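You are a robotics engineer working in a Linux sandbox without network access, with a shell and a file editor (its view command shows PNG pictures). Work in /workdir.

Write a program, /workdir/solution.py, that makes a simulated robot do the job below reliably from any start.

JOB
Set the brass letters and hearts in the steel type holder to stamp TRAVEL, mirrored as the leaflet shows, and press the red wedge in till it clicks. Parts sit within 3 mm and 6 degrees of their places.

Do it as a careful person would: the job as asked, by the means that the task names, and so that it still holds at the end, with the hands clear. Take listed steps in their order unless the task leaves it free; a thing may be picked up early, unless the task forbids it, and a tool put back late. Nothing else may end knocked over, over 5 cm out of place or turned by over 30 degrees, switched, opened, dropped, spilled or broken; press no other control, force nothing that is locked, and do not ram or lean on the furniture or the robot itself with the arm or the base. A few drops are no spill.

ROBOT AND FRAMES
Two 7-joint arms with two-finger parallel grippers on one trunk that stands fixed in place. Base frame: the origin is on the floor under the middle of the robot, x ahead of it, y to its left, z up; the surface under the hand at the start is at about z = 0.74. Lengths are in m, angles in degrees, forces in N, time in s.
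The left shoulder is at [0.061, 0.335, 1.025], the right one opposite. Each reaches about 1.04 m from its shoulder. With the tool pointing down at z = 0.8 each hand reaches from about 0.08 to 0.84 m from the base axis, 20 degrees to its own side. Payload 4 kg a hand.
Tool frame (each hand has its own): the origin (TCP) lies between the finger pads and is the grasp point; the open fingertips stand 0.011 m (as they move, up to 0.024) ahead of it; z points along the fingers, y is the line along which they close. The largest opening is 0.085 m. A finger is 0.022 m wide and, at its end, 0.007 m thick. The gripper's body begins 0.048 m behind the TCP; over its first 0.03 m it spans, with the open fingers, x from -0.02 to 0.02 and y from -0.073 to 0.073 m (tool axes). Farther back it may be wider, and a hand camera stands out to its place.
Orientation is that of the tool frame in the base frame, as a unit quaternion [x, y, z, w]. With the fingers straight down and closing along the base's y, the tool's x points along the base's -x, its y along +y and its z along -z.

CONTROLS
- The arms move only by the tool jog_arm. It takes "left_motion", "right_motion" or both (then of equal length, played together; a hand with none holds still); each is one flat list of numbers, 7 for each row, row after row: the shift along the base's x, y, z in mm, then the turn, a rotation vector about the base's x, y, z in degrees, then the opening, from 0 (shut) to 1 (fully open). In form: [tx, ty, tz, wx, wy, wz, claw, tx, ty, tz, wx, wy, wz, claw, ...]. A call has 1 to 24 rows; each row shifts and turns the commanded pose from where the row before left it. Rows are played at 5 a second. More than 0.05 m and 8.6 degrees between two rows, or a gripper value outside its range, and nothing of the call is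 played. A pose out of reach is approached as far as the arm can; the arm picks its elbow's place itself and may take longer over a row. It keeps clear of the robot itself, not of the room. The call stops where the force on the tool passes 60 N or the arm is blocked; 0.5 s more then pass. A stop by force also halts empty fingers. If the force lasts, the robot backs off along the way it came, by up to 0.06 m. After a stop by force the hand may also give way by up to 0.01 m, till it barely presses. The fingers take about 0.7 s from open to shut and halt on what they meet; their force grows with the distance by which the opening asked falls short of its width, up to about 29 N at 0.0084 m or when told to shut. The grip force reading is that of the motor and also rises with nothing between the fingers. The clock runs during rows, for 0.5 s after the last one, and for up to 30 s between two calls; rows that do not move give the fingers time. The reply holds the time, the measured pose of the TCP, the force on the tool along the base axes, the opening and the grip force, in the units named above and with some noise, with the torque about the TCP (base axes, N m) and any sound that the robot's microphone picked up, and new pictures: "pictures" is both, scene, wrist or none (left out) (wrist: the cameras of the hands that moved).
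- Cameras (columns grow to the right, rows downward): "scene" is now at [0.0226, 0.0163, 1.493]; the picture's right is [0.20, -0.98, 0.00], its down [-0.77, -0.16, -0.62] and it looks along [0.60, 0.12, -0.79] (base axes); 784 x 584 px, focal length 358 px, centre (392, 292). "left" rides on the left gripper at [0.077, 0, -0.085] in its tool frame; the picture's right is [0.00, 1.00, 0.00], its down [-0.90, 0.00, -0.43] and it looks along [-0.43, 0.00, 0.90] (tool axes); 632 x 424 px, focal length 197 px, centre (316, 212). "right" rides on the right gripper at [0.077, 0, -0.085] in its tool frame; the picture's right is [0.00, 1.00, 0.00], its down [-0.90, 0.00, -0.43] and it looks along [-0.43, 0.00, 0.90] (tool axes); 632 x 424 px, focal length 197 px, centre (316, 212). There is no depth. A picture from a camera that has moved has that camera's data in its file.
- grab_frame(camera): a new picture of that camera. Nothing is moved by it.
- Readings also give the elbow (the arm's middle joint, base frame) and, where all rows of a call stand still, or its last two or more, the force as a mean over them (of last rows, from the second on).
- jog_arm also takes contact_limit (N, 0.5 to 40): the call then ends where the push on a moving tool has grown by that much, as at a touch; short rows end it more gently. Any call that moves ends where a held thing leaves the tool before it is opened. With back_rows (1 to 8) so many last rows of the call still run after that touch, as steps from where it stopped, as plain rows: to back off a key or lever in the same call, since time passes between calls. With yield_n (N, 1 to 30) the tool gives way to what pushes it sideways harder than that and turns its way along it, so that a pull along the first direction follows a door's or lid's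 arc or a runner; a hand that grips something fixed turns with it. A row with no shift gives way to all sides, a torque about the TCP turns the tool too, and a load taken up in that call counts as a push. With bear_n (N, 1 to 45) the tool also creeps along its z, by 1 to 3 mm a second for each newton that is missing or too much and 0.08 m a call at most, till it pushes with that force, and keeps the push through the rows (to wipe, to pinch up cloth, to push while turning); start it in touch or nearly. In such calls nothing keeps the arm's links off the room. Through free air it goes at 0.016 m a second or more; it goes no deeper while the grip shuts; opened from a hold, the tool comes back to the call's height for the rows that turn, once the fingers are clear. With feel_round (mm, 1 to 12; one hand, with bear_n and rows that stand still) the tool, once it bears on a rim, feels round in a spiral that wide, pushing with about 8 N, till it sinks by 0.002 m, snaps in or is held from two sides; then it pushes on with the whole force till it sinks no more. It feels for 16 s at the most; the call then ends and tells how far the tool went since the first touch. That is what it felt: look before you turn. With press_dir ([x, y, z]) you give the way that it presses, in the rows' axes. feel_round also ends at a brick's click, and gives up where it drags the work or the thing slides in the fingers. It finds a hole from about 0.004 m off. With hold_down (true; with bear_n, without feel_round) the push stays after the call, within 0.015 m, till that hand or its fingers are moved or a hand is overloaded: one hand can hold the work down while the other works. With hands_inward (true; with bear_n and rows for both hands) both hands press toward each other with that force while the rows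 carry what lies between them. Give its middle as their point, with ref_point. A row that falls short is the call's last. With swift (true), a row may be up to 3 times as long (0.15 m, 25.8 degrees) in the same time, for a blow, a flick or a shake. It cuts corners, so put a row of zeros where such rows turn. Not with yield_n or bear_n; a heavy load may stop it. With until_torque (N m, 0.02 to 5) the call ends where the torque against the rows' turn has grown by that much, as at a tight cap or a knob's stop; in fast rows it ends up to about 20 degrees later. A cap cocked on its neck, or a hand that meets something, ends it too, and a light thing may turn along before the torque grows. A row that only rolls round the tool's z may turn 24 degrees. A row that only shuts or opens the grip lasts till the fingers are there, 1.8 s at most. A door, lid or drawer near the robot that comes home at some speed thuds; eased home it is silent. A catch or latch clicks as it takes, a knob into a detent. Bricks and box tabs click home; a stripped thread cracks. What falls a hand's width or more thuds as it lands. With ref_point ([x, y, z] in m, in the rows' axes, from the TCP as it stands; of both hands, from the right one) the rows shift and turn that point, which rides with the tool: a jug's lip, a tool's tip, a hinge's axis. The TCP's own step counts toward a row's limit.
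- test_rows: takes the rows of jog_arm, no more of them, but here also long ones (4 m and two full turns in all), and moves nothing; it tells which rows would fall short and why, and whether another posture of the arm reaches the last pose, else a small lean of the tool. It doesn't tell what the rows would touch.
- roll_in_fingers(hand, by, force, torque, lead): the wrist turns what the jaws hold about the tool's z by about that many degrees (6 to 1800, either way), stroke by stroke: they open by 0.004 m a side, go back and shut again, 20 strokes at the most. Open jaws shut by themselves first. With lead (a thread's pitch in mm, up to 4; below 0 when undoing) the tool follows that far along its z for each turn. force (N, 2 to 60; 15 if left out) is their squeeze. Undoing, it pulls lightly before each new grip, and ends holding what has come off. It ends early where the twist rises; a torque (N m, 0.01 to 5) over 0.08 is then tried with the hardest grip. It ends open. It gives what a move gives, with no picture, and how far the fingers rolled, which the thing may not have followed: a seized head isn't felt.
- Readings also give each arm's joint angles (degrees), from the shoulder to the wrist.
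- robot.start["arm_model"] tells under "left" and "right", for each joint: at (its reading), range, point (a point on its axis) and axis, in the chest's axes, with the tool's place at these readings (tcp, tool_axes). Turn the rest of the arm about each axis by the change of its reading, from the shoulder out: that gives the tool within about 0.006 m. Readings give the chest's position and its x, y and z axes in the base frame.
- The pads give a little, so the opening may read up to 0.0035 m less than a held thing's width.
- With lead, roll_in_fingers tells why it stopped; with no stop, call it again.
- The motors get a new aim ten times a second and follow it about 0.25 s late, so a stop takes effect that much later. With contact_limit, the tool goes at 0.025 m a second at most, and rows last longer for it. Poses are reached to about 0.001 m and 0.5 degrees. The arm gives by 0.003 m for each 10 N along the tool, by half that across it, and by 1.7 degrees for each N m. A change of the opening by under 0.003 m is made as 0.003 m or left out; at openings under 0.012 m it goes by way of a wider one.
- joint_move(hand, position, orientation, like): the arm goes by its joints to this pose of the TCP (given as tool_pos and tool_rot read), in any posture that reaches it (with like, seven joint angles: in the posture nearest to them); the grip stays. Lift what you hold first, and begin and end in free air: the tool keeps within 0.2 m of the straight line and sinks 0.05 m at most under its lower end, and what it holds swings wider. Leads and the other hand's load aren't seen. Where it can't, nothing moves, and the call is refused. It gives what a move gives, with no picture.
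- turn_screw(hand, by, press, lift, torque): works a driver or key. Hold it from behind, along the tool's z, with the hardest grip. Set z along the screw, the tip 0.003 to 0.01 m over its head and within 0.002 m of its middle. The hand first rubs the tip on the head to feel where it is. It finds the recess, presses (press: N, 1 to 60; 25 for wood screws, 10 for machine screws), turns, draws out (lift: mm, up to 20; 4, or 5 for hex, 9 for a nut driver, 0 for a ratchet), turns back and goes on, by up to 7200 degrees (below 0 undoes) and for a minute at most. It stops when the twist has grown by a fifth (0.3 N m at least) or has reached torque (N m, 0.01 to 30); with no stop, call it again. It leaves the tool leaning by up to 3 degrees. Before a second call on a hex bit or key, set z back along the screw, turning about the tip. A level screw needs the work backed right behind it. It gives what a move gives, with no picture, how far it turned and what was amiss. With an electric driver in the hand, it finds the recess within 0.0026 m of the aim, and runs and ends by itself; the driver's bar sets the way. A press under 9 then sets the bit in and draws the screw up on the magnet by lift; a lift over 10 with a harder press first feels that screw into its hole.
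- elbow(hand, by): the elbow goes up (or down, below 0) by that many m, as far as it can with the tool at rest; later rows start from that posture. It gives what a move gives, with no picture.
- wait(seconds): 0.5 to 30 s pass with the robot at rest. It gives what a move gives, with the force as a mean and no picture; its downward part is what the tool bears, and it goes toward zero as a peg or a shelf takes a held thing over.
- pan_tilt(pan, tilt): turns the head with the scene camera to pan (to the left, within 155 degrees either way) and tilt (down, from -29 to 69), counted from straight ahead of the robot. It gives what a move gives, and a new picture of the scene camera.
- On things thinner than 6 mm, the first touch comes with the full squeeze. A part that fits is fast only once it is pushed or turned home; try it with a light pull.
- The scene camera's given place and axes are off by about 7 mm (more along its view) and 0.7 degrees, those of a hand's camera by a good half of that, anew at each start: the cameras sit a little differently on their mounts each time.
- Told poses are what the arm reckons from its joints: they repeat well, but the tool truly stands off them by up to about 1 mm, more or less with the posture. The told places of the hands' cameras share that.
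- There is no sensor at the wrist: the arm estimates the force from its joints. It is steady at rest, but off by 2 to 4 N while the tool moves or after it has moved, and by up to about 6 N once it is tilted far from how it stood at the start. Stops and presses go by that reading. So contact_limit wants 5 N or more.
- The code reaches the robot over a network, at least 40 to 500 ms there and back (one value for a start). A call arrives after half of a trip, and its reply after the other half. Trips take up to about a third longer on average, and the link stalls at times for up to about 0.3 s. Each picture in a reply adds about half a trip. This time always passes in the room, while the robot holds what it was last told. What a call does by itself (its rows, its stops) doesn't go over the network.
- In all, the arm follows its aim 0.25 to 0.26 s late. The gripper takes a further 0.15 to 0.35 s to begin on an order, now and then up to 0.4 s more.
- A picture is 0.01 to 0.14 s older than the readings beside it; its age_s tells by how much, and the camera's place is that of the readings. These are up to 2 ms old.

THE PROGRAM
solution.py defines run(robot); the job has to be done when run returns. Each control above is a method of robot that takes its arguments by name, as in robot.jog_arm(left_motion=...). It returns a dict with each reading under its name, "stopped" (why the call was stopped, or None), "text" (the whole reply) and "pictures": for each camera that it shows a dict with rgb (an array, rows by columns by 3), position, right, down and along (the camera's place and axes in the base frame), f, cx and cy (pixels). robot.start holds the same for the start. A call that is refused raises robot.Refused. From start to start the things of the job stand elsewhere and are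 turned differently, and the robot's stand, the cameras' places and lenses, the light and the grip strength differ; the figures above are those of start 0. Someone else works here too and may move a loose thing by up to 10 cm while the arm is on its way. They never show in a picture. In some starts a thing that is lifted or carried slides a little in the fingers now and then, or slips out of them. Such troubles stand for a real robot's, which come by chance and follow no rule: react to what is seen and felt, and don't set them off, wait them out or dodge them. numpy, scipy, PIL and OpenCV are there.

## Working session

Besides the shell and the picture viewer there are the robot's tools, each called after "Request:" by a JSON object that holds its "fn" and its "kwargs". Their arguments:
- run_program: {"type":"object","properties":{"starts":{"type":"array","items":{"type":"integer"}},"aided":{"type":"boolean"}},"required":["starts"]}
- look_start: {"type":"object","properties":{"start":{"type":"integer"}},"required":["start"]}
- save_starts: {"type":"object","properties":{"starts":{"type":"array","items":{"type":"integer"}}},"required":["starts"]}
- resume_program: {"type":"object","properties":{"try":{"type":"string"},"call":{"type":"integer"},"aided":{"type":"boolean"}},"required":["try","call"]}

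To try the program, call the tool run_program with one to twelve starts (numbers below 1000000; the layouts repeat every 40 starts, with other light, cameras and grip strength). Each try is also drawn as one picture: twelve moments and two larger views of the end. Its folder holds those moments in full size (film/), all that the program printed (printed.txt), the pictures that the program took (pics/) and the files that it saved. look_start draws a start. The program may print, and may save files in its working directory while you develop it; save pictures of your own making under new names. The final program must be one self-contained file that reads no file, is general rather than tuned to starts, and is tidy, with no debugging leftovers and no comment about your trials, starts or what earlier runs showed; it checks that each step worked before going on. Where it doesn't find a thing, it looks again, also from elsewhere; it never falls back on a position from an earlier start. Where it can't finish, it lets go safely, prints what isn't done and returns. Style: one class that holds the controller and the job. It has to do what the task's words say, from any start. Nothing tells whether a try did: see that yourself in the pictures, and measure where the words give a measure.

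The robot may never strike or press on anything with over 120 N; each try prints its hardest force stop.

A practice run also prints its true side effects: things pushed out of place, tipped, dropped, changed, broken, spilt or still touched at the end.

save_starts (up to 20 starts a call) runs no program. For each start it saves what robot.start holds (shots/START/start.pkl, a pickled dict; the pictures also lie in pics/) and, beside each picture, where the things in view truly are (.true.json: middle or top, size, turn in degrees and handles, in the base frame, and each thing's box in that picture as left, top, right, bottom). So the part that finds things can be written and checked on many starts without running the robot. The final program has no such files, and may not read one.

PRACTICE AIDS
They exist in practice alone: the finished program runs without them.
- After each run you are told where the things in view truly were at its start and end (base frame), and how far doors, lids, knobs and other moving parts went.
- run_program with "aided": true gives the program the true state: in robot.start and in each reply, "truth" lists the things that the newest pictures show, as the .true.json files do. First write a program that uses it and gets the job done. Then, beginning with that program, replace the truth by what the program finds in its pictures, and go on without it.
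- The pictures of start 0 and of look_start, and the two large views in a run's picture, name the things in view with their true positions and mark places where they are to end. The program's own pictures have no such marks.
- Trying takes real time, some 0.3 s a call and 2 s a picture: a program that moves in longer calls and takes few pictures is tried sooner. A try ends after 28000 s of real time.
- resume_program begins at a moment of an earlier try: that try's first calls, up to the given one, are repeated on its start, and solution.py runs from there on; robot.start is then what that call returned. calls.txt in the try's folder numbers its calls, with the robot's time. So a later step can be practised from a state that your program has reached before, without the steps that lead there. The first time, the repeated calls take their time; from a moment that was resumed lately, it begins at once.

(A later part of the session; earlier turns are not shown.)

View /workdir/tmp/a.png

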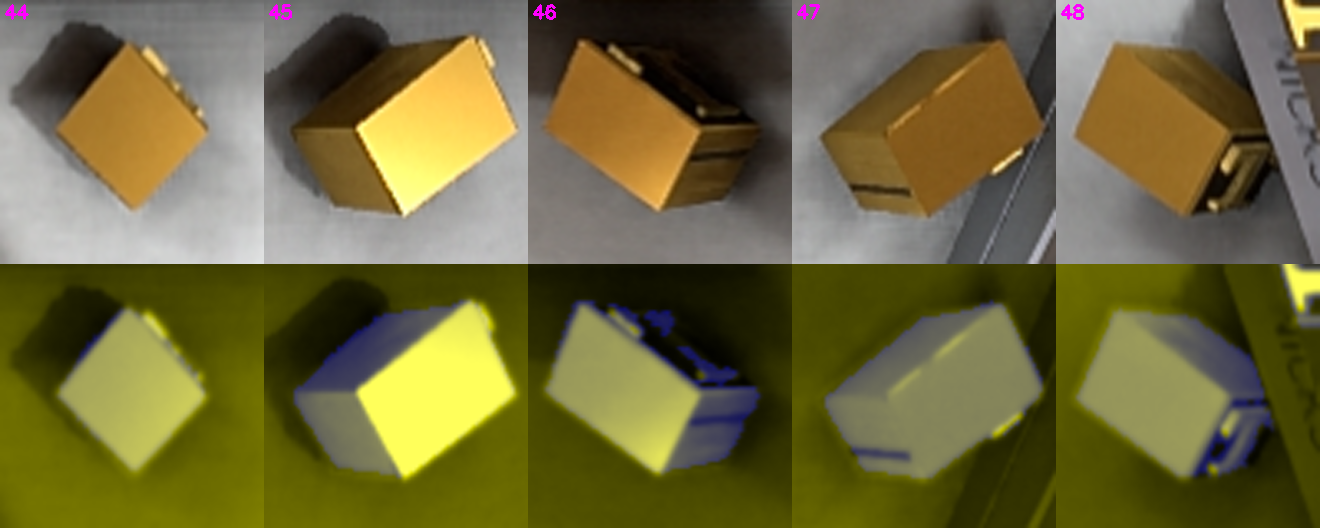

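```bash
cd /workdir; ls; wc -l src/*; cat src/10_head.py src/20_types.py src/25_error.py src/30_motion.py
```

```text
base.py
base2.py
build.py
crop.py
dev.py
edit.py
ex1.py
ex2.py
lg.sh
lst.py
mkglyph.py
mont.py
pics
runs
shots
solution.py
src
start0
sv.py
t10.py
t11.py
t12.py
t13.py
t14.py
t15.py
t2.py
t3.py
t4.py
t5.py
t6.py
t7.py
t8.py
t9.py
tmp
tpl1.py
truth.py
vis.py
   56 src/10_head.py
   34 src/20_types.py
    4 src/25_error.py
  172 src/30_motion.py
  385 src/40_vision.py
  586 src/50_plan.py
  201 src/60_job.py
 1438 total
"""Sets the brass type for TRAVEL in the steel holder and locks it with the red wedge.

Lengths are in metres and angles in degrees. A pose is a pair (position, rotation matrix) in the base frame.
A part's own axes: x along the line of type (away from the handle), y from its nick to its back, z out of its face.
The holder has the axes of a part that is set in it, and its origin on the table under the middle of the channel.
"""
import itertools
from types import SimpleNamespace

import cv2
import numpy as np
from scipy import ndimage
from scipy.optimize import least_squares, minimize
from scipy.spatial.transform import Rotation

MM = 0.001
UP = np.array([0.0, 0.0, 1.0])
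CORNERS = np.array(list(itertools.product((-0.5, 0.5), repeat=3)))

HANDS = ("left", "right")
POINTING_DOWN = np.diag([-1.0, 1.0, -1.0])
FULL_GAP = 85 * MM
FINGER_REACH = 23.5 * MM
SHUT_REACH = 24.3 * MM
FINGER_HALF_WIDTH = 11 * MM
CAMERA_MOUNT = np.array([77.0, 0.0, -85.0]) * MM
CAMERA_AXES = np.array([[0.0, -0.902, -0.431], [1.0, 0.0, 0.0], [0.0, -0.431, 0.902]])
# The hand as spheres (x, y, z, radius in mm, tool axes), mirrored in y. A finger's y counts from its pad.
FINGER = [(x, y, z, 0) for x in (-11, -5.5, 0, 5.5, 11) for y, z in ((0, 23.5), (7, 23.5), (0, 12), (9, 12))]
FINGER += [(-6, 9, -2, 8), (6, 9, -2, 8), (0, 20, -24, 16)]
PALM = [(0, 42, -52, 26), (0, 0, -90, 42), (0, 0, -150, 45), (0, 0, -230, 52), (0, 0, -310, 60), (82, 22, -97, 21)]
FREE_ROWS = 232  # the rows of a hand's picture in which the gripper never shows
BRASS = 0.2  # the levels of brassiness and redness at which a part begins
RED = 0.17
ON_A_PLANE = (9, 9, 0, 0, 0, 30)  # the slack of a part that rests on a plane, and of one that may lean
ANY_WAY = (9, 9, 9, 30, 30, 30)
RAYS = np.array([(np.cos(angle), np.sin(angle)) for angle in np.radians(np.arange(0, 360, 9))])
MAP_HALF = (0.6, 0.8)
CRUISE = 85 * MM  # the height of the TCP over the table on its way
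HOLDER_CLARITY = 0.085
DETOUR = 7  # the cost of setting a part down on its way

TABLE = 0.74
HOLDER_SIZE = np.array([187.5, 57.5, 18.2]) * MM
HANDLE_SIZE = np.array([77.0, 20.0, 19.0]) * MM
CHANNEL_MOUTH = np.array([157.8, 23.8]) * MM
CHANNEL_LENGTH = 156 * MM
CHANNEL_FLOOR = 8 * MM
TYPE_DEPTH = 22 * MM
TYPE_HEIGHT = 23 * MM
WEDGE_SIZE = np.array([16.0, 22.0, 21.0]) * MM
WEDGE_TIP = 12.3 * MM
WEDGE_TAPER = 5 * MM

# The line as the leaflet shows it, from the handle's end on.
LINE = ("heart", "L", "E", "V", "A", "R", "T", "heart")

# Each type: its width in mm, and the outlines of its mirrored sign in tenths of a mm from the middle of its face.
TYPES = {
    "heart": (15.3, "-46,52 -58,42 -62,32 -62,12 -50,-6 0,-54 54,0 62,14 62,32 50,48 34,54 14,50 0,34 -22,54"),
    "L": (16.7, "-12,81 -16,75 -14,69 8,65 14,58 12,-62 4,-67 -18,-67 -36,-62 -48,-46 -54,-26 -66,-22 -70,-25 "
                "-66,-78 -64,-81 66,-81 70,-71 46,-63 42,-57 42,56 48,65 66,68 68,78 66,81"),
    "E": (16.6, "-54,80 -59,40 -55,32 -45,34 -37,55 -25,65 15,66 13,7 -8,7 -18,16 -26,35 -35,33 -35,-32 -23,-32 "
                "-21,-19 -13,-8 13,-6 16,-53 14,-63 6,-68 -29,-66 -37,-62 -47,-49 -55,-26 -67,-23 -69,-33 -65,-78 "
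                "-60,-81 66,-80 69,-77 66,-69 49,-65 42,-57 41,38 44,63 65,68 68,78 65,81"),
    "V": (20.3, "-86,80 -88,72 -72,64 -60,54 -6,-78 -2,-82 6,-80 14,-68 66,60 72,66 84,68 88,78 84,82 16,82 12,78 "
                "16,68 30,66 34,58 0,-26 -8,-36 -42,52 -36,64 -18,70 -18,78 -22,82"),
    "A": (20.2, "-4,81 -64,-58 -72,-65 -84,-66 -86,-77 -82,-80 -18,-80 -16,-70 -34,-61 -32,-49 -24,-28 18,-26 34,-28 "
                "40,-46 40,-58 32,-65 18,-69 20,-80 82,-81 86,-70 68,-62 56,-48 10,71 2,81 / 4,38 12,30 26,-12 "
                "24,-14 -16,-11"),
    "R": (18.3, "-38,70 -52,52 -52,30 -48,18 -24,-2 -32,-6 -40,-16 -54,-58 -60,-62 -74,-58 -78,-68 -60,-80 -36,-78 "
                "-24,-62 -18,-26 -12,-14 2,-6 22,-6 26,-10 24,-56 8,-68 8,-76 32,-78 76,-78 78,-68 74,-64 60,-62 "
                "52,-56 52,54 58,66 74,68 78,78 -12,80 / 22,68 26,66 26,8 2,6 -12,12 -20,18 -24,30 -20,56 -12,64 "
                "-2,68"),
    "T": (16.2, "-62,80 -67,46 -65,24 -53,26 -43,54 -34,62 -22,68 -13,64 -14,-56 -20,-64 -42,-68 -45,-78 -34,-82 "
                "41,-80 44,-78 41,-68 20,-66 13,-58 12,64 14,68 27,66 38,60 51,38 54,24 62,22 67,26 63,78 53,82"),
    "F": (15.6, "-58,80 -64,36 -56,32 -48,36 -42,54 -34,62 -20,68 6,68 10,64 10,8 8,4 -16,6 -30,34 -38,32 -40,28 "
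                "-40,-34 -36,-40 -28,-38 -26,-24 -16,-12 -10,-8 10,-10 10,-60 0,-66 -18,-68 -20,-78 -16,-82 62,-80 "
                "64,-74 60,-68 42,-66 38,-58 36,56 42,64 62,70 64,78 58,82"),
    "K": (19.6, "-76,80 -78,71 -56,59 -14,8 -32,-7 -60,-55 -66,-63 -80,-68 -84,-77 -80,-80 -18,-81 -14,-71 -28,-67 "
                "-32,-61 -10,-22 4,-8 26,-5 30,-7 30,-56 24,-65 10,-71 10,-78 12,-81 82,-81 84,-73 80,-68 66,-67 "
                "58,-60 56,52 62,64 80,67 84,77 80,81 10,78 12,68 20,67 30,60 30,10 20,7 2,13 -30,50 -30,62 -16,69 "
                "-18,81"),
    "P": (15.9, "-46,71 -57,59 -63,41 -66,37 -66,30 -55,0 -32,-16 10,-20 13,-24 13,-59 4,-65 -11,-65 -15,-77 -10,-81 "
                "63,-79 65,-69 46,-63 42,-55 40,28 44,61 63,67 65,77 59,81 -19,81 / -11,67 2,67 13,63 15,2 11,-4 "
                "-13,-4 -23,0 -32,16 -36,26 -32,49 -25,61"),
    "Y": (19.8, "-82,80 -85,72 -64,62 -56,54 -16,-19 -17,-58 -23,-64 -44,-67 -47,-70 -46,-79 39,-80 39,-67 23,-66 "
                "13,-59 12,-21 59,58 68,66 83,70 85,78 82,81 12,81 10,72 27,67 29,61 0,10 -10,0 -39,54 -39,60 -34,66 "
                "-20,71 -20,78 -28,81"),
}


class Unfinished(Exception):
    """The job cannot be taken further."""


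class TypeSetter:
    """The controller of both arms, and the job."""

    def __init__(self, robot):
        self.robot = robot
        self.state = robot.start
        self.arms = self.read_arms()
        self.aim = {hand: self.pose(hand) for hand in HANDS}
        self.gap = dict.fromkeys(HANDS, FULL_GAP)
        self.parked = set()
        self.unreached = []
        self.pressing = False
        self.clicked = False
        self.mount = {camera: np.zeros(6) for camera in HANDS + ("scene",)}
        self.calibrated = set()
        self.signs = {}
        self.stencils = self.make_stencils()
        self.table = TABLE
        self.scene = self.bounds = self.heights = self.holder = self.held = None
        self.parts = []
        self.last_seen = {}
        self.unsearched = []
        self.count = 0

    # ---------------------------------------------------------------- geometry

    @staticmethod
    def turn(axis, degrees):
        return Rotation.from_rotvec(np.radians(degrees) * np.asarray(axis, float)).as_matrix()

    @staticmethod
    def rotation(vector):
        return Rotation.from_rotvec(vector, degrees=True).as_matrix()

    @staticmethod
    def rotation_vector(matrix):
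        return Rotation.from_matrix(matrix).as_rotvec(degrees=True)

    @staticmethod
    def unit(vector):
        return vector / max(np.linalg.norm(vector), 1e-9)

    @staticmethod
    def wrap(degrees):
        return (degrees + 180.0) % 360.0 - 180.0

    @staticmethod
    def heading(vector):
        return np.degrees(np.arctan2(vector[1], vector[0]))

    def tool_axes(self, yaw, lean=(0.0, 0.0, 0.0)):
        """The tool pointing down, turned by yaw about the vertical and then leaned by a level rotation vector."""
        return self.rotation(lean) @ self.turn(UP, yaw) @ POINTING_DOWN

    def yaw_and_lean(self, axes):
        lean = self.unit(np.cross(-UP, axes[:, 2])) * np.degrees(np.arccos(np.clip(-axes[2, 2], -1, 1)))
        return self.heading(-self.rotation(-lean) @ axes[:, 0]), lean

    @staticmethod
    def compose(outer, inner):
        return outer[0] + outer[1] @ inner[0], outer[1] @ inner[1]

    @staticmethod
    def relative(frame, pose):
        return (pose[0] - frame[0]) @ frame[1], frame[1].T @ pose[1]

    @staticmethod
    def angle_between(axes, others):
        return np.degrees(np.arccos(np.clip((np.sum(axes * others) - 1) / 2, -1, 1)))

    @staticmethod
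    def apart(point, other):
        """The distance between two points as seen from above."""
        return np.hypot(*(point - other)[:2])

    # ---------------------------------------------------------------- arms

    def read_arms(self):
        """Shoulder, link lengths and the sense of the last joint of each arm."""
        arms = {}
        for hand in HANDS:
            model = self.state["arm_model"][hand]
            shoulder, elbow, wrist = (np.array(model["point"][joint]) for joint in (1, 3, 5))
            arms[hand] = SimpleNamespace(
                shoulder=self.state["chest position"] + shoulder @ np.array(self.state["chest axes"]),
                upper=np.linalg.norm(elbow - shoulder), fore=np.linalg.norm(wrist - elbow),
                hand=np.linalg.norm(model["tcp"] - wrist),
                sense=np.sign(np.dot(model["axis"][6], model["tool_axes"][2])))
        return arms

    def pose(self, hand):
        return np.array(self.state[f"{hand}_tool_pos"]), Rotation.from_quat(self.state[f"{hand}_tool_rot"]).as_matrix()

    def force(self, hand):
        return np.array(self.state.get(f"{hand}_mean force", self.state[f"{hand}_contact_force"]))

    def posture(self, hand, position, axes):
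        """With the elbow up: the share of the arm's length in use, the wrist's bend and its roll."""
        arm = self.arms[hand]
        line = position - arm.hand * axes[:, 2] - arm.shoulder
        length = np.linalg.norm(line)
        line = line / length
        along = np.clip((length ** 2 + arm.fore ** 2 - arm.upper ** 2) / (2 * length * arm.fore), -1, 1)
        forearm = along * line - np.sqrt(1 - along ** 2) * self.unit(UP - line[2] * line)
        local = forearm @ axes
        return length / (arm.upper + arm.fore), np.degrees(np.arccos(local[2])), -arm.sense * self.heading(local)

    def wrist_roll(self, hand, pose):
        """The reading that the last joint would have at a pose."""
        change = self.posture(hand, *pose)[2] - self.posture(hand, *self.pose(hand))[2]
        return self.wrap(self.state[f"{hand}_joint angles"][6] + change)

    def strain(self, hand, pose):
        """How awkward a pose is for the arm: 0 when easy, infinite when out of reach."""
        stretch, bend, _ = self.posture(hand, *pose)
        if not (0.38 < stretch < 0.984 and 18 < bend < 110):
            return np.inf
        failures = sum(other == hand and self.apart(position, pose[0]) < 0.05 and self.angle_between(axes, pose[1]) < 12
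                       for other, (position, axes) in self.unreached)
        roll = abs(self.wrist_roll(hand, pose))
        return (max(0, stretch - 0.94) / 0.03) ** 2 + max(0, roll - 140) / 10 + 20 * failures

    def line(self, start, goal, step=45 * MM, winding=0):
        """Poses a row apart from start to goal, with so many full turns of the wrist added."""
        (yaw, lean), (goal_yaw, goal_lean) = self.yaw_and_lean(start[1]), self.yaw_and_lean(goal[1])
        spin = self.wrap(goal_yaw - yaw) + 360 * winding
        for rows in itertools.count(int(max(np.linalg.norm(goal[0] - start[0]) / step, abs(spin) / 8.3)) + 1):
            poses = [(start[0] + t * (goal[0] - start[0]), self.tool_axes(yaw + t * spin, lean + t * (goal_lean - lean)))
                     for t in np.linspace(0, 1, rows + 1)]
            if all(self.angle_between(before[1], after[1]) < 8.4 for before, after in zip(poses, poses[1:])):
                return poses[1:]

    def play(self, hand, poses, gap=None, rest=0, **options):
        """Runs the hand through the poses and rests so many rows. Tells whether it arrived."""
        if gap is not None:
            self.gap[hand] = gap
        poses = list(poses) or [self.aim[hand]]
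        poses += poses[-1:] * rest
        while poses:
            batch, poses = poses[:24], poses[24:]
            rows = []
            for position, axes in batch:
                rows += [*(position - self.aim[hand][0]) / MM, *self.rotation_vector(axes @ self.aim[hand][1].T),
                         min(1.0, self.gap[hand] / FULL_GAP)]
                self.aim[hand] = (position, axes)
            self.state = self.robot.jog_arm(**{f"{hand}_motion": [float(value) for value in rows]}, **options)
            self.clicked |= any(sound in self.state["text"].partition("heard")[2] for sound in ("snap", "click"))
            position, axes = self.pose(hand)
            miss, twist = position - self.aim[hand][0], self.rotation_vector(axes @ self.aim[hand][1].T)
            astray = np.linalg.norm(miss) > 4 * MM or np.linalg.norm(twist) > 2
            if self.state["stopped"] or astray and not self.pressing:
                self.aim[hand] = (position, axes)
                return False
        if not self.pressing and (np.linalg.norm(miss) < 1.5 * MM or "contact_limit" not in options):
            self.aim[hand] = (self.aim[hand][0] + 0.4 * miss, self.rotation(0.3 * twist) @ self.aim[hand][1])
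        return True

    def move(self, hand, pose, step=45 * MM, **options):
        return self.play(hand, self.line(self.aim[hand], pose, step), **options)

    def shift(self, hand, by, step=15 * MM, **options):
        position, axes = self.aim[hand]
        return self.move(hand, (position + by, axes), step, **options)

    def turning_line(self, hand, start, goal, roll, step):
        """The line whose winding keeps the last joint, which starts at roll, inside its range."""
        poses = self.line(start, goal, step)
        rolls = np.array([self.posture(hand, *pose)[2] for pose in [start] + poses])
        excess = round((roll + self.wrap(np.diff(rolls)).sum()) / 360)
        return self.line(start, goal, step, excess * self.arms[hand].sense) if excess else poses
```

```bash
cd /workdir; cat src/40_vision.py
```

```text
    # ---------------------------------------------------------------- pictures

    def develop(self, camera, picture):
        """A picture with its camera's corrected place, its colours balanced on the table, and colour masks."""
        rgb = picture["rgb"].astype(np.float32)
        view = SimpleNamespace(camera=camera, focal=picture["f"], centre=np.array([picture["cx"], picture["cy"]]) - 0.5,
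                               told=(np.array(picture["position"]),
                                     np.array([picture[name] for name in ("right", "down", "along")]).T),
                               rows=len(rgb) if camera == "scene" else FREE_ROWS)
        self.place_camera(view, self.mount[camera])
        sample = rgb[:view.rows:4, ::4].reshape(-1, 3) + 1
        sample = sample[sample.sum(1) > np.median(sample.sum(1))]
        view.rgb = rgb / np.median(sample / sample.mean(1, keepdims=True), axis=0).astype(np.float32)
        red, green, blue = cv2.split(cv2.GaussianBlur(view.rgb, (0, 0), 0.6))
        view.gold = red + green - 1.2 * blue
        view.shade = np.log(red + green + blue + 30)
        rosy, yellow = (red - green) / (red + green + 20), (green - blue) / (green + blue + 15)
        view.redness = rosy - 0.7 * np.maximum(yellow, 0)
        view.brassiness = yellow - 0.6 * np.maximum(rosy - 0.15, 0)
        return view

    def place_camera(self, view, mount):
        position, axes = view.told
        view.position, view.axes = position + axes @ mount[:3] * MM, axes @ self.rotation(mount[3:])

    @staticmethod
    def project(view, points):
        local = (points - view.position) @ view.axes
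        return view.centre + view.focal * local[..., :2] / np.maximum(local[..., 2:], 1e-3)

    @staticmethod
    def cast(view, pixels, height):
        """The points at a height that show at these pixels."""
        flat = (np.asarray(pixels, float) - view.centre) / view.focal
        rays = np.concatenate([flat, np.ones_like(flat[..., :1])], -1) @ view.axes.T
        return view.position + rays * (height - view.position[2]) / np.minimum(rays[..., 2:], -0.05)

    def in_sight(self, view, points, margin=2):
        pixels = self.project(view, points)
        return np.all((pixels > margin) & (pixels < np.array([view.rgb.shape[1], view.rows]) - 1 - margin), -1)

    @staticmethod
    def lattice(pose, half, step):
        """Points in the xy plane of a pose, as an array with y down its rows and x along its columns."""
        x, y = (step * np.arange(-round(extent / step), round(extent / step) + 1) for extent in half)
        return pose[0] + x[None, :, None] * pose[1][:, 0] + y[:, None, None] * pose[1][:, 1]

    def flatten(self, view, image, points):
        pixels = self.project(view, points).astype(np.float32)
        return cv2.remap(image.astype(np.float32), pixels, None, cv2.INTER_LINEAR, borderMode=cv2.BORDER_REPLICATE)

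    def paint(self, view, mask, box, value=1):
        centre, axes, size = box
        corners = self.project(view, centre + (CORNERS * size) @ axes.T)
        cv2.fillConvexPoly(mask, cv2.convexHull(np.round(corners).astype(np.int32)), value)

    def covered(self, view):
        """The mask of what the known parts fill in a picture."""
        mask = np.zeros(view.shade.shape, np.uint8)
        margin = (10 if view.camera == "scene" else 2) * MM
        for part in self.parts:
            if part.axes is not None and self.in_sight(view, part.centre, -40):
                self.paint(view, mask, (part.centre, part.axes, self.size_of(part.kind) + margin))
        return mask

    def blobs(self, view, mask, height=None):
        """The patches of a mask, large enough for a part, that no known part explains; each with its place."""
        found = []
        kernel = np.ones((3, 3), np.uint8)
        mask = cv2.morphologyEx(mask.astype(np.uint8), cv2.MORPH_CLOSE, kernel) & ~self.covered(view)
        mask = cv2.morphologyEx(mask[:view.rows], cv2.MORPH_OPEN, kernel)
        for outline in cv2.findContours(mask, cv2.RETR_EXTERNAL, cv2.CHAIN_APPROX_SIMPLE)[0]:
            hull = cv2.convexHull(outline)[:, 0]
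            centre = self.cast(view, (hull.min(0) + hull.max(0)) / 2, height or self.table + TYPE_HEIGHT / 2)
            ray = centre - view.position
            scale = (ray @ view.axes[:, 2]) ** 3 / np.linalg.norm(ray) / view.focal ** 2
            size = np.sqrt(max(scale, 0) * (cv2.contourArea(hull) + cv2.arcLength(hull, True) / 2))
            if size > 11 * MM:
                whole = hull.min() > 0 and np.all(hull.max(0) < np.array(mask.shape[::-1]) - 1)
                found.append(SimpleNamespace(hull=hull, centre=centre, size=size, whole=whole))
        return found

    # ---------------------------------------------------------------- reading the types

    @staticmethod
    def size_of(kind):
        if kind == "wedge":
            return WEDGE_SIZE
        return np.array([TYPES[kind][0] * MM if kind else TYPE_DEPTH, TYPE_DEPTH, TYPE_HEIGHT])

    @staticmethod
    def new_part(kind, centre, axes=None, view=None, match=0.0):
        """A part as seen in a view. Without axes it is only a lead, and without a kind some thing of brass."""
        return SimpleNamespace(kind=kind, centre=centre, axes=axes, view=view, match=match, visits=0)

    def sign(self, kind, points, blur):
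        """The brightness of a type's sign at points of its face."""
        if kind not in self.signs:
            outlines = [np.array([pair.split(",") for pair in text.split()], np.int32) + 150
                        for text in TYPES[kind][1].split("/")]
            self.signs[kind] = cv2.resize(cv2.fillPoly(np.zeros((300, 300), np.float32), outlines, 1.0),
                                          (100, 100), interpolation=cv2.INTER_AREA)
        image = cv2.GaussianBlur(self.signs[kind], (0, 0), blur / (0.3 * MM))
        return ndimage.map_coordinates(image, (points[:, 1::-1].T / (0.1 * MM) + 149) / 3, order=1)

    def make_stencils(self):
        """Every sign at every turn, on a disc of points a millimetre apart, ready for correlation."""
        square = self.lattice((np.zeros(3), np.eye(3)), (12 * MM, 12 * MM), MM)
        disc = np.linalg.norm(square, axis=-1) < 12.3 * MM
        turns = np.arange(0, 360, 7.5)
        turned = np.array([square[disc] @ self.turn(UP, angle) for angle in turns])
        windows = np.all(np.abs(turned[..., :2]) < (7.2 * MM, 9.8 * MM), -1).astype(np.float32)
        signs = np.array([self.sign(kind, turned.reshape(-1, 3), 0.8 * MM).reshape(windows.shape) for kind in TYPES])
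        signs = (signs - (signs * windows).sum(-1, keepdims=True) / windows.sum(-1, keepdims=True)) * windows
        signs /= np.linalg.norm(signs, axis=-1, keepdims=True)
        return SimpleNamespace(disc=disc, turns=turns, windows=windows, signs=signs.reshape(-1, disc.sum()))

    def refine(self, pose, frame, slack, misfit, **options):
        """Moves a pose to the least misfit. slack: how far it may go along and about the frame's axes (mm, degrees)."""
        slack = np.asarray(slack, float)

        def moved(free):
            change = np.zeros(6)
            change[slack > 0] = free
            return pose[0] + frame @ change[:3] * MM, self.rotation(frame @ change[3:]) @ pose[1]

        fit = least_squares(lambda free: np.append(misfit(*moved(free)), 0.03 * free / slack[slack > 0]),
                            np.zeros(np.count_nonzero(slack)), ftol=1e-4, max_nfev=25, **options)
        return *moved(fit.x), fit.cost

    def fit_face(self, view, kind, face, frame, slack):
        """The type whose sign lies best on the picture, starting from a pose of its face."""
        points = self.lattice((np.zeros(3), np.eye(3)), self.size_of(kind)[:2] / 2 - 1.1 * MM, 0.5 * MM).reshape(-1, 3)
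        wanted = self.sign(kind, points, 0.85 * ((face[0] - view.position) @ view.axes[:, 2]) / view.focal)
        wanted = self.unit(wanted - wanted.mean())

        def misfit(centre, axes):
            seen = ndimage.map_coordinates(view.gold, self.project(view, centre + points @ axes.T).T[::-1], float, 1)
            return self.unit(seen - seen.mean()) - wanted

        centre, axes, cost = self.refine(face, frame, slack, misfit)
        return self.new_part(kind, centre - axes[:, 2] * TYPE_HEIGHT / 2, axes, view, 1 - cost)

    def read_plane(self, view, plane, half):
        """The types whose faces show in the xy plane of a pose, within half of its origin."""
        stencils = self.stencils
        points = self.lattice(plane, np.asarray(half) + 12 * MM, MM)
        gold = cv2.GaussianBlur(self.flatten(view, view.gold, points), (0, 0), 0.5)
        inside = ndimage.minimum_filter(self.in_sight(view, points), 15)[12:-12, 12:-12]
        spots = points[12:-12, 12:-12][inside]
        patches = np.lib.stride_tricks.sliding_window_view(gold, stencils.disc.shape)[inside][:, stencils.disc]
        patches = patches - patches.mean(1, keepdims=True)
        count = stencils.windows.sum(1)
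        spread = patches ** 2 @ stencils.windows.T - (patches @ stencils.windows.T) ** 2 / count
        scores = (patches @ stencils.signs.T).reshape(len(spots), len(TYPES), len(stencils.turns))
        scores /= np.sqrt(np.maximum(spread, 0) + 100 * count)[:, None]
        found = []
        best = scores.max(2)
        while best.size and best.max() > 0.7:
            distances = np.linalg.norm(spots - spots[best.max(1).argmax()], axis=1)
            near = distances < 6 * MM
            fits = []
            for index in np.argsort(-best[near].max(0))[:3]:
                spot = np.where(near, best[:, index], -1).argmax()
                axes = plane[1] @ self.turn(UP, stencils.turns[scores[spot, index].argmax()])
                fits.append(self.fit_face(view, list(TYPES)[index], (spots[spot], axes), plane[1], ON_A_PLANE))
            part, rival = sorted(fits, key=lambda fit: -fit.match)[:2]
            rim = part.centre + (CORNERS[1::2] * self.size_of(part.kind)) @ part.axes.T
            if part.match > 0.85 and 1 - rival.match > 1.5 * (1 - part.match) and self.in_sight(view, rim).all():
                found.append(part)
                near = distances < 12 * MM
            best[near] = 0
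        return found

    def readable(self, view, point):
        ray = point - view.position
        return np.linalg.norm(ray) < 0.28 and self.unit(ray)[2] < -0.58 and self.in_sight(view, point)

    def read_types(self, view, leads=()):
        """The types that stand upright on the table in a hand's picture: at brass patches, and at the leads."""
        areas = []
        for blob in self.blobs(view, view.brassiness > BRASS):
            outline = self.cast(view, blob.hull, self.table + TYPE_HEIGHT)
            if blob.size < 0.08:
                areas.append(((outline.min(0) + outline.max(0)) / 2, np.ptp(outline, axis=0)[:2] / 2 + 10 * MM))
        areas += [(np.array([*lead[:2], self.table + TYPE_HEIGHT]), (14 * MM, 14 * MM)) for lead in leads]
        found = []
        for middle, half in areas:
            known = half[0] < 15 * MM and any(np.linalg.norm((part.centre - middle)[:2]) < 14 * MM for part in found)
            if self.readable(view, middle) and not known:
                found += self.read_plane(view, (middle, np.eye(3)), half)
        found.sort(key=lambda part: -part.match)
        return [part for index, part in enumerate(found)
                if all(np.linalg.norm(part.centre - better.centre) > 14 * MM for better in found[:index])]

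    # ---------------------------------------------------------------- outlines

    def shape_of(self, kind):
        """The corners of a part in its own axes."""
        corners = CORNERS * self.size_of(kind)
        if kind != "wedge":
            return corners
        return np.vstack([corners[1::2], corners[::2] + WEDGE_TAPER * UP, corners[::2] * (WEDGE_TIP / WEDGE_SIZE[0], 1, 1)])

    def outline(self, view, kind, near):
        """How far the unexplained red or brass patch nearest to a point reaches each way, and what may hide it."""
        colour, level = (view.redness, RED) if kind == "wedge" else (view.brassiness, BRASS)
        blobs = [blob for blob in self.blobs(view, colour > level, near[2]) if blob.whole and blob.size < 45 * MM]
        blob = min(blobs, key=lambda blob: np.linalg.norm(blob.centre - near), default=None)
        if blob is None or np.linalg.norm(blob.centre - near) > 26 * MM:
            return None
        covered = self.covered(view)
        own = cv2.dilate(cv2.fillConvexPoly(np.zeros_like(covered), blob.hull, 1), None) & ~covered
        low, high = np.maximum(blob.hull.min(0) - 3, 0), blob.hull.max(0) + 4
        patch = cv2.resize((colour * own)[low[1]:high[1], low[0]:high[0]], None, fx=4, fy=4)
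        hull = (cv2.convexHull(cv2.findNonZero((patch > level).astype(np.uint8)))[:, 0] - 1.5) / 4 + low
        rim = np.zeros_like(covered)
        for box in self.holder_boxes():
            self.paint(view, rim, (box[0] + UP * box[2][2] / 2, box[1], box[2] * (1, 1, 0)))
        mouth = np.append(CHANNEL_MOUTH - 3 * MM, 0)
        self.paint(view, rim, (self.holder[0] + UP * HOLDER_SIZE[2], self.holder[1], mouth), 0)
        return SimpleNamespace(view=view, reach=(hull @ RAYS.T).max(0), hides=np.array([covered, covered | rim]))

    def fit_outline(self, outlines, kind, pose, slack=ON_A_PLANE):
        """The part that best fills its outlines. Its match is minus the misfit in pixels."""
        shape = self.shape_of(kind) * (1 - 1.1 * MM / self.size_of(kind))  # blur rounds the corners off

        def misfit(centre, axes):
            corners = centre + shape @ axes.T
            low = (corners[:, 2] < self.table + HOLDER_SIZE[2] - 2 * MM).astype(int)
            errors = []
            for outline in outlines:
                pixels = self.project(outline.view, corners)
                columns, rows = np.clip(pixels + 0.5, 0, np.array(outline.hides.shape[:0:-1]) - 1).astype(int).T
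                reach = pixels @ RAYS.T
                shown = outline.hides[low, rows, columns][reach.argmax(0)] == 0
                excess = reach.max(0) - outline.reach
                excess -= np.clip(excess @ shown / max(shown.sum(), 1), -1.0, 0.3)
                errors.append(np.where(shown | (excess < 0), excess, 0.1 * excess))
            return np.concatenate(errors)

        centre, axes, cost = self.refine(pose, np.eye(3), slack, misfit, loss="soft_l1")
        return self.new_part(kind, centre, axes, outlines[-1].view, -np.sqrt(2 * cost / len(RAYS) / len(outlines)))

    def lying_fits(self, outlines, kind, centre):
        """The ways that a part can lie, fitted to its outlines, the best first: flat on the table, if that fits."""
        fits = []
        rests = [np.eye(3), self.turn((0, 1, 0), 90), self.turn((1, 0, 0), 90)]
        rests += [self.turn((1, 0, 0), 180)] if kind == "wedge" else []
        for rest in rests:
            start = np.array([*centre[:2], self.table - (self.shape_of(kind) @ rest[2]).min()])
            turns = range(0, 360 if kind == "wedge" and abs(rest[2, 2]) < 0.5 else 180, 45)
            fits += [self.fit_outline(outlines, kind, (start, self.turn(UP, angle) @ rest)) for angle in turns]
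        flat = max(fit.match for fit in fits)
        if len(outlines) > 1 and flat < -0.6:
            free = [self.fit_outline(outlines, kind, (fit.centre, fit.axes), ANY_WAY) for fit in fits]
            fits = [self.laid_flat(fit) for fit in free] if max(fit.match for fit in free) > 0.7 * flat else fits
        return sorted(fits, key=lambda fit: -fit.match)

    def laid_flat(self, part):
        """The part, set level where it hardly leans, and on the table where it is that near."""
        index = np.abs(part.axes[2]).argmax()
        normal = part.axes[:, index] * np.sign(part.axes[2, index])
        if normal[2] > 0.99:
            part.axes = Rotation.from_rotvec(np.cross(normal, UP)).as_matrix() @ part.axes
            resting = self.table + self.size_of(part.kind)[index] / 2
            part.centre[2] = resting if part.centre[2] < resting + 3.5 * MM else part.centre[2]
        return part

    # ---------------------------------------------------------------- the holder

    def fit_holder(self, view, guess, span):
        """The holder's pose from the edges of its top, and how clear they are. span: how far to search along and across."""
        step = 0.5 * MM
        rim = np.array([*guess[0][:2], self.table + HOLDER_SIZE[2]])
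        points = self.lattice((rim, guess[1]), HOLDER_SIZE[:2] / 2 + span + 12 * MM, step)
        shade = self.flatten(view, view.shade, points)
        coloured = self.flatten(view, (view.brassiness > BRASS) | (view.redness > RED), points) > 0
        usable = ndimage.minimum_filter(self.in_sight(view, points) & ~coloured, 7)
        maps = []
        for across in (0, 1):
            slope = np.abs(ndimage.gaussian_filter(shade, (5, 0.6) if across == 0 else (0.6, 5), (across, 1 - across)))
            maps.append(np.sqrt(np.minimum(slope, 0.12) + 0.002) * usable)
            maps[-1] -= usable * maps[-1].sum() / max(usable.sum(), 1)
        halves = (HOLDER_SIZE[:2] / 2, CHANNEL_MOUTH / 2)
        sides = [(along, side * y, 0) for x, y in halves for side in (-1, 1) for along in np.arange(4 * MM - x, x, 4 * MM)]
        ends = [(side * x, along, 0) for x, y in halves for side in (-1, 1) for along in np.arange(2 * MM - y, y, 2 * MM)]
        middle = (np.array(shade.shape) - 1) / 2

        def read(images, shifts, angle, order=1):
            total = 0
            for image, edge in zip(images, (ends, sides)):
                places = middle + ((edge @ self.turn(UP, angle).T)[:, :2] + shifts[:, None])[..., ::-1] / step
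                total = total + ndimage.map_coordinates(image, np.moveaxis(places, -1, 0), float, order).sum(1)
            return total

        shifts = self.lattice((np.zeros(3), np.eye(3)), span, MM).reshape(-1, 3)[:, :2]
        angles = np.arange(-round(span[1] / (3 * MM)), round(span[1] / (3 * MM)) + 1)
        scores = np.array([read(maps, shifts, angle, 0) for angle in angles])
        turn, shift = np.unravel_index(scores.argmax(), scores.shape)
        start = np.array([*shifts[shift] / MM, angles[turn]])
        best = minimize(lambda change: -read(maps, change[None, :2] * MM, change[2])[0], start, method="Nelder-Mead",
                        options={"initial_simplex": start + np.vstack([np.zeros(3), 0.5 * np.eye(3)]),
                                 "xatol": 0.02, "fatol": 0.01})
        seen = read([usable.astype(float)] * 2, best.x[None, :2] * MM, best.x[2])[0]
        origin = np.array([*rim[:2], self.table]) + guess[1][:, :2] @ best.x[:2] * MM
        return (origin, self.turn(UP, best.x[2]) @ guess[1]), -best.fun / max(seen, 70)

    # ---------------------------------------------------------------- the scene

    def mark_bare(self, view):
        """Marks in the scene picture the bare top of the job's table, and that of all tables: smooth stretches ahead."""
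        slope = sum(ndimage.gaussian_gradient_magnitude(image, 1.0)
                    for image in (view.shade, 2 * view.redness, 2 * view.brassiness))
        regions, count = ndimage.label(ndimage.binary_opening(slope < 0.045))
        hits = []
        for middle, half in ((0.6, (0.2, 0.25)), (0.42, (0.1, 0.7))):
            ahead = self.lattice((np.array([middle, 0.0, self.table]), np.eye(3)), half, 0.01)
            columns, rows = self.project(view, ahead[self.in_sight(view, ahead)]).astype(int).T
            hits.append(np.bincount(regions[rows, columns], minlength=count + 2)[1:])
        view.bare = ndimage.binary_dilation(regions == 1 + hits[0].argmax(), iterations=2)
        view.clear = view.bare | ndimage.binary_dilation(np.isin(regions, 1 + np.flatnonzero(hits[1] > 100)), iterations=2)

    def on_table(self, point):
        """Whether a point lies on the job's own table, going by the bare top round it in the scene picture."""
        angles = np.linspace(0, 2 * np.pi, 24, endpoint=False)[:, None]
        ring = np.array([*point[:2], self.table]) + 45 * MM * np.hstack([np.cos(angles), np.sin(angles), 0 * angles])
        return self.flatten(self.scene, self.scene.bare, ring[None]).mean() > 0.2

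    def spot_parts(self, view):
        """Leads to the small brass and red things that a picture shows on the table."""
        level = 0.6 * BRASS if view.camera == "scene" else BRASS
        return [self.new_part(kind, blob.centre, view=view)
                for kind, mask in ((None, view.brassiness > level), ("wedge", view.redness > RED))
                for blob in self.blobs(view, mask) if blob.size < 55 * MM and self.on_table(blob.centre)]

    def spot_holders(self, leads):
        """Poses at which the scene picture shows a dark bar with a brown handle among parts, the likeliest first."""
        view, step = self.scene, 4 * MM
        points = self.lattice((np.array([0.6, 0.0, self.table + 0.7 * HOLDER_SIZE[2]]), np.eye(3)), (0.35, 0.5), step)
        shade, redness, bare = (self.flatten(view, image, points) for image in (view.shade, view.redness, view.bare))
        company = 1 + sum(np.linalg.norm(points - lead.centre, axis=-1) < 0.3 for lead in leads)
        square = self.lattice((np.zeros(3), np.eye(3)), (0.18, 0.18), step)
        candidates = []
        for angle in range(0, 360, 5):
            local = square @ self.turn(UP, angle)
            beyond = np.max(np.abs(local[..., :2]) - HOLDER_SIZE[:2] / 2, -1)
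            handle = np.all(np.abs(local[..., :2] + (HOLDER_SIZE[0] / 2 + 45 * MM, 0)) < (28 * MM, 7 * MM), -1)
            body, around, apart = (np.float32(ring / ring.sum()) for ring in (
                (-12 * MM < beyond) & (beyond < 0), (4 * MM < beyond) & (beyond < 16 * MM),
                (14 * MM < beyond) & (beyond < 40 * MM)))
            darkness = np.maximum(cv2.filter2D(shade, -1, around - body), 0)
            brown = cv2.filter2D(np.clip(redness, 0, 0.15), -1, np.float32(handle / handle.sum()) - body)
            score = darkness * np.maximum(brown + 0.02, 0) * cv2.filter2D(bare, -1, apart) ** 2 * company
            place = points[np.unravel_index(score.argmax(), score.shape)]
            candidates.append((score.max(), np.array([*place[:2], self.table]), self.turn(UP, angle)))
        poses = []
        for _, place, axes in sorted(candidates, key=lambda candidate: -candidate[0]):
            if all(np.linalg.norm(place - other[0]) > 0.05 for other in poses):
                poses.append((place, axes))
        return poses[:2]

    def bound_heights(self):
        """For each square centimetre of the table, how tall a thing the scene picture leaves room for there."""
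        clear = cv2.morphologyEx(self.scene.clear.astype(np.uint8), cv2.MORPH_CLOSE, np.ones((5, 5), np.uint8))
        blocked = np.array([self.flatten(self.scene, clear, self.ground() + height * UP) < 0.5
                            for height in np.arange(0, 0.3, 0.01)])
        before_table = np.cumprod(blocked[0], 1) * (self.ground()[..., 0] < 0.42)
        self.bounds = 0.01 * np.cumprod(blocked, 0).sum(0) * (1 - before_table)
        self.map_heights()

    def ground(self):
        return self.lattice((np.array([MAP_HALF[0], 0.0, self.table]), np.eye(3)), MAP_HALF, 0.01)

    def map_heights(self):
        """Takes the places of the holder and the known parts out of the bounds, and widens what is left."""
        known = [self.box_of(part) for part in self.parts if part.axes is not None]
        for box in known + self.holder_boxes():
            self.bounds[self.beyond(self.ground(), box) < 18 * MM] = 0
        self.heights = ndimage.gaussian_filter(ndimage.maximum_filter(self.bounds, 3), 0.8)

    def height_at(self, points, heights=None):
        cells = np.array([points[..., 1] + MAP_HALF[1], points[..., 0]]) / 0.01
        return ndimage.map_coordinates(self.heights if heights is None else heights, cells, order=1)
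```

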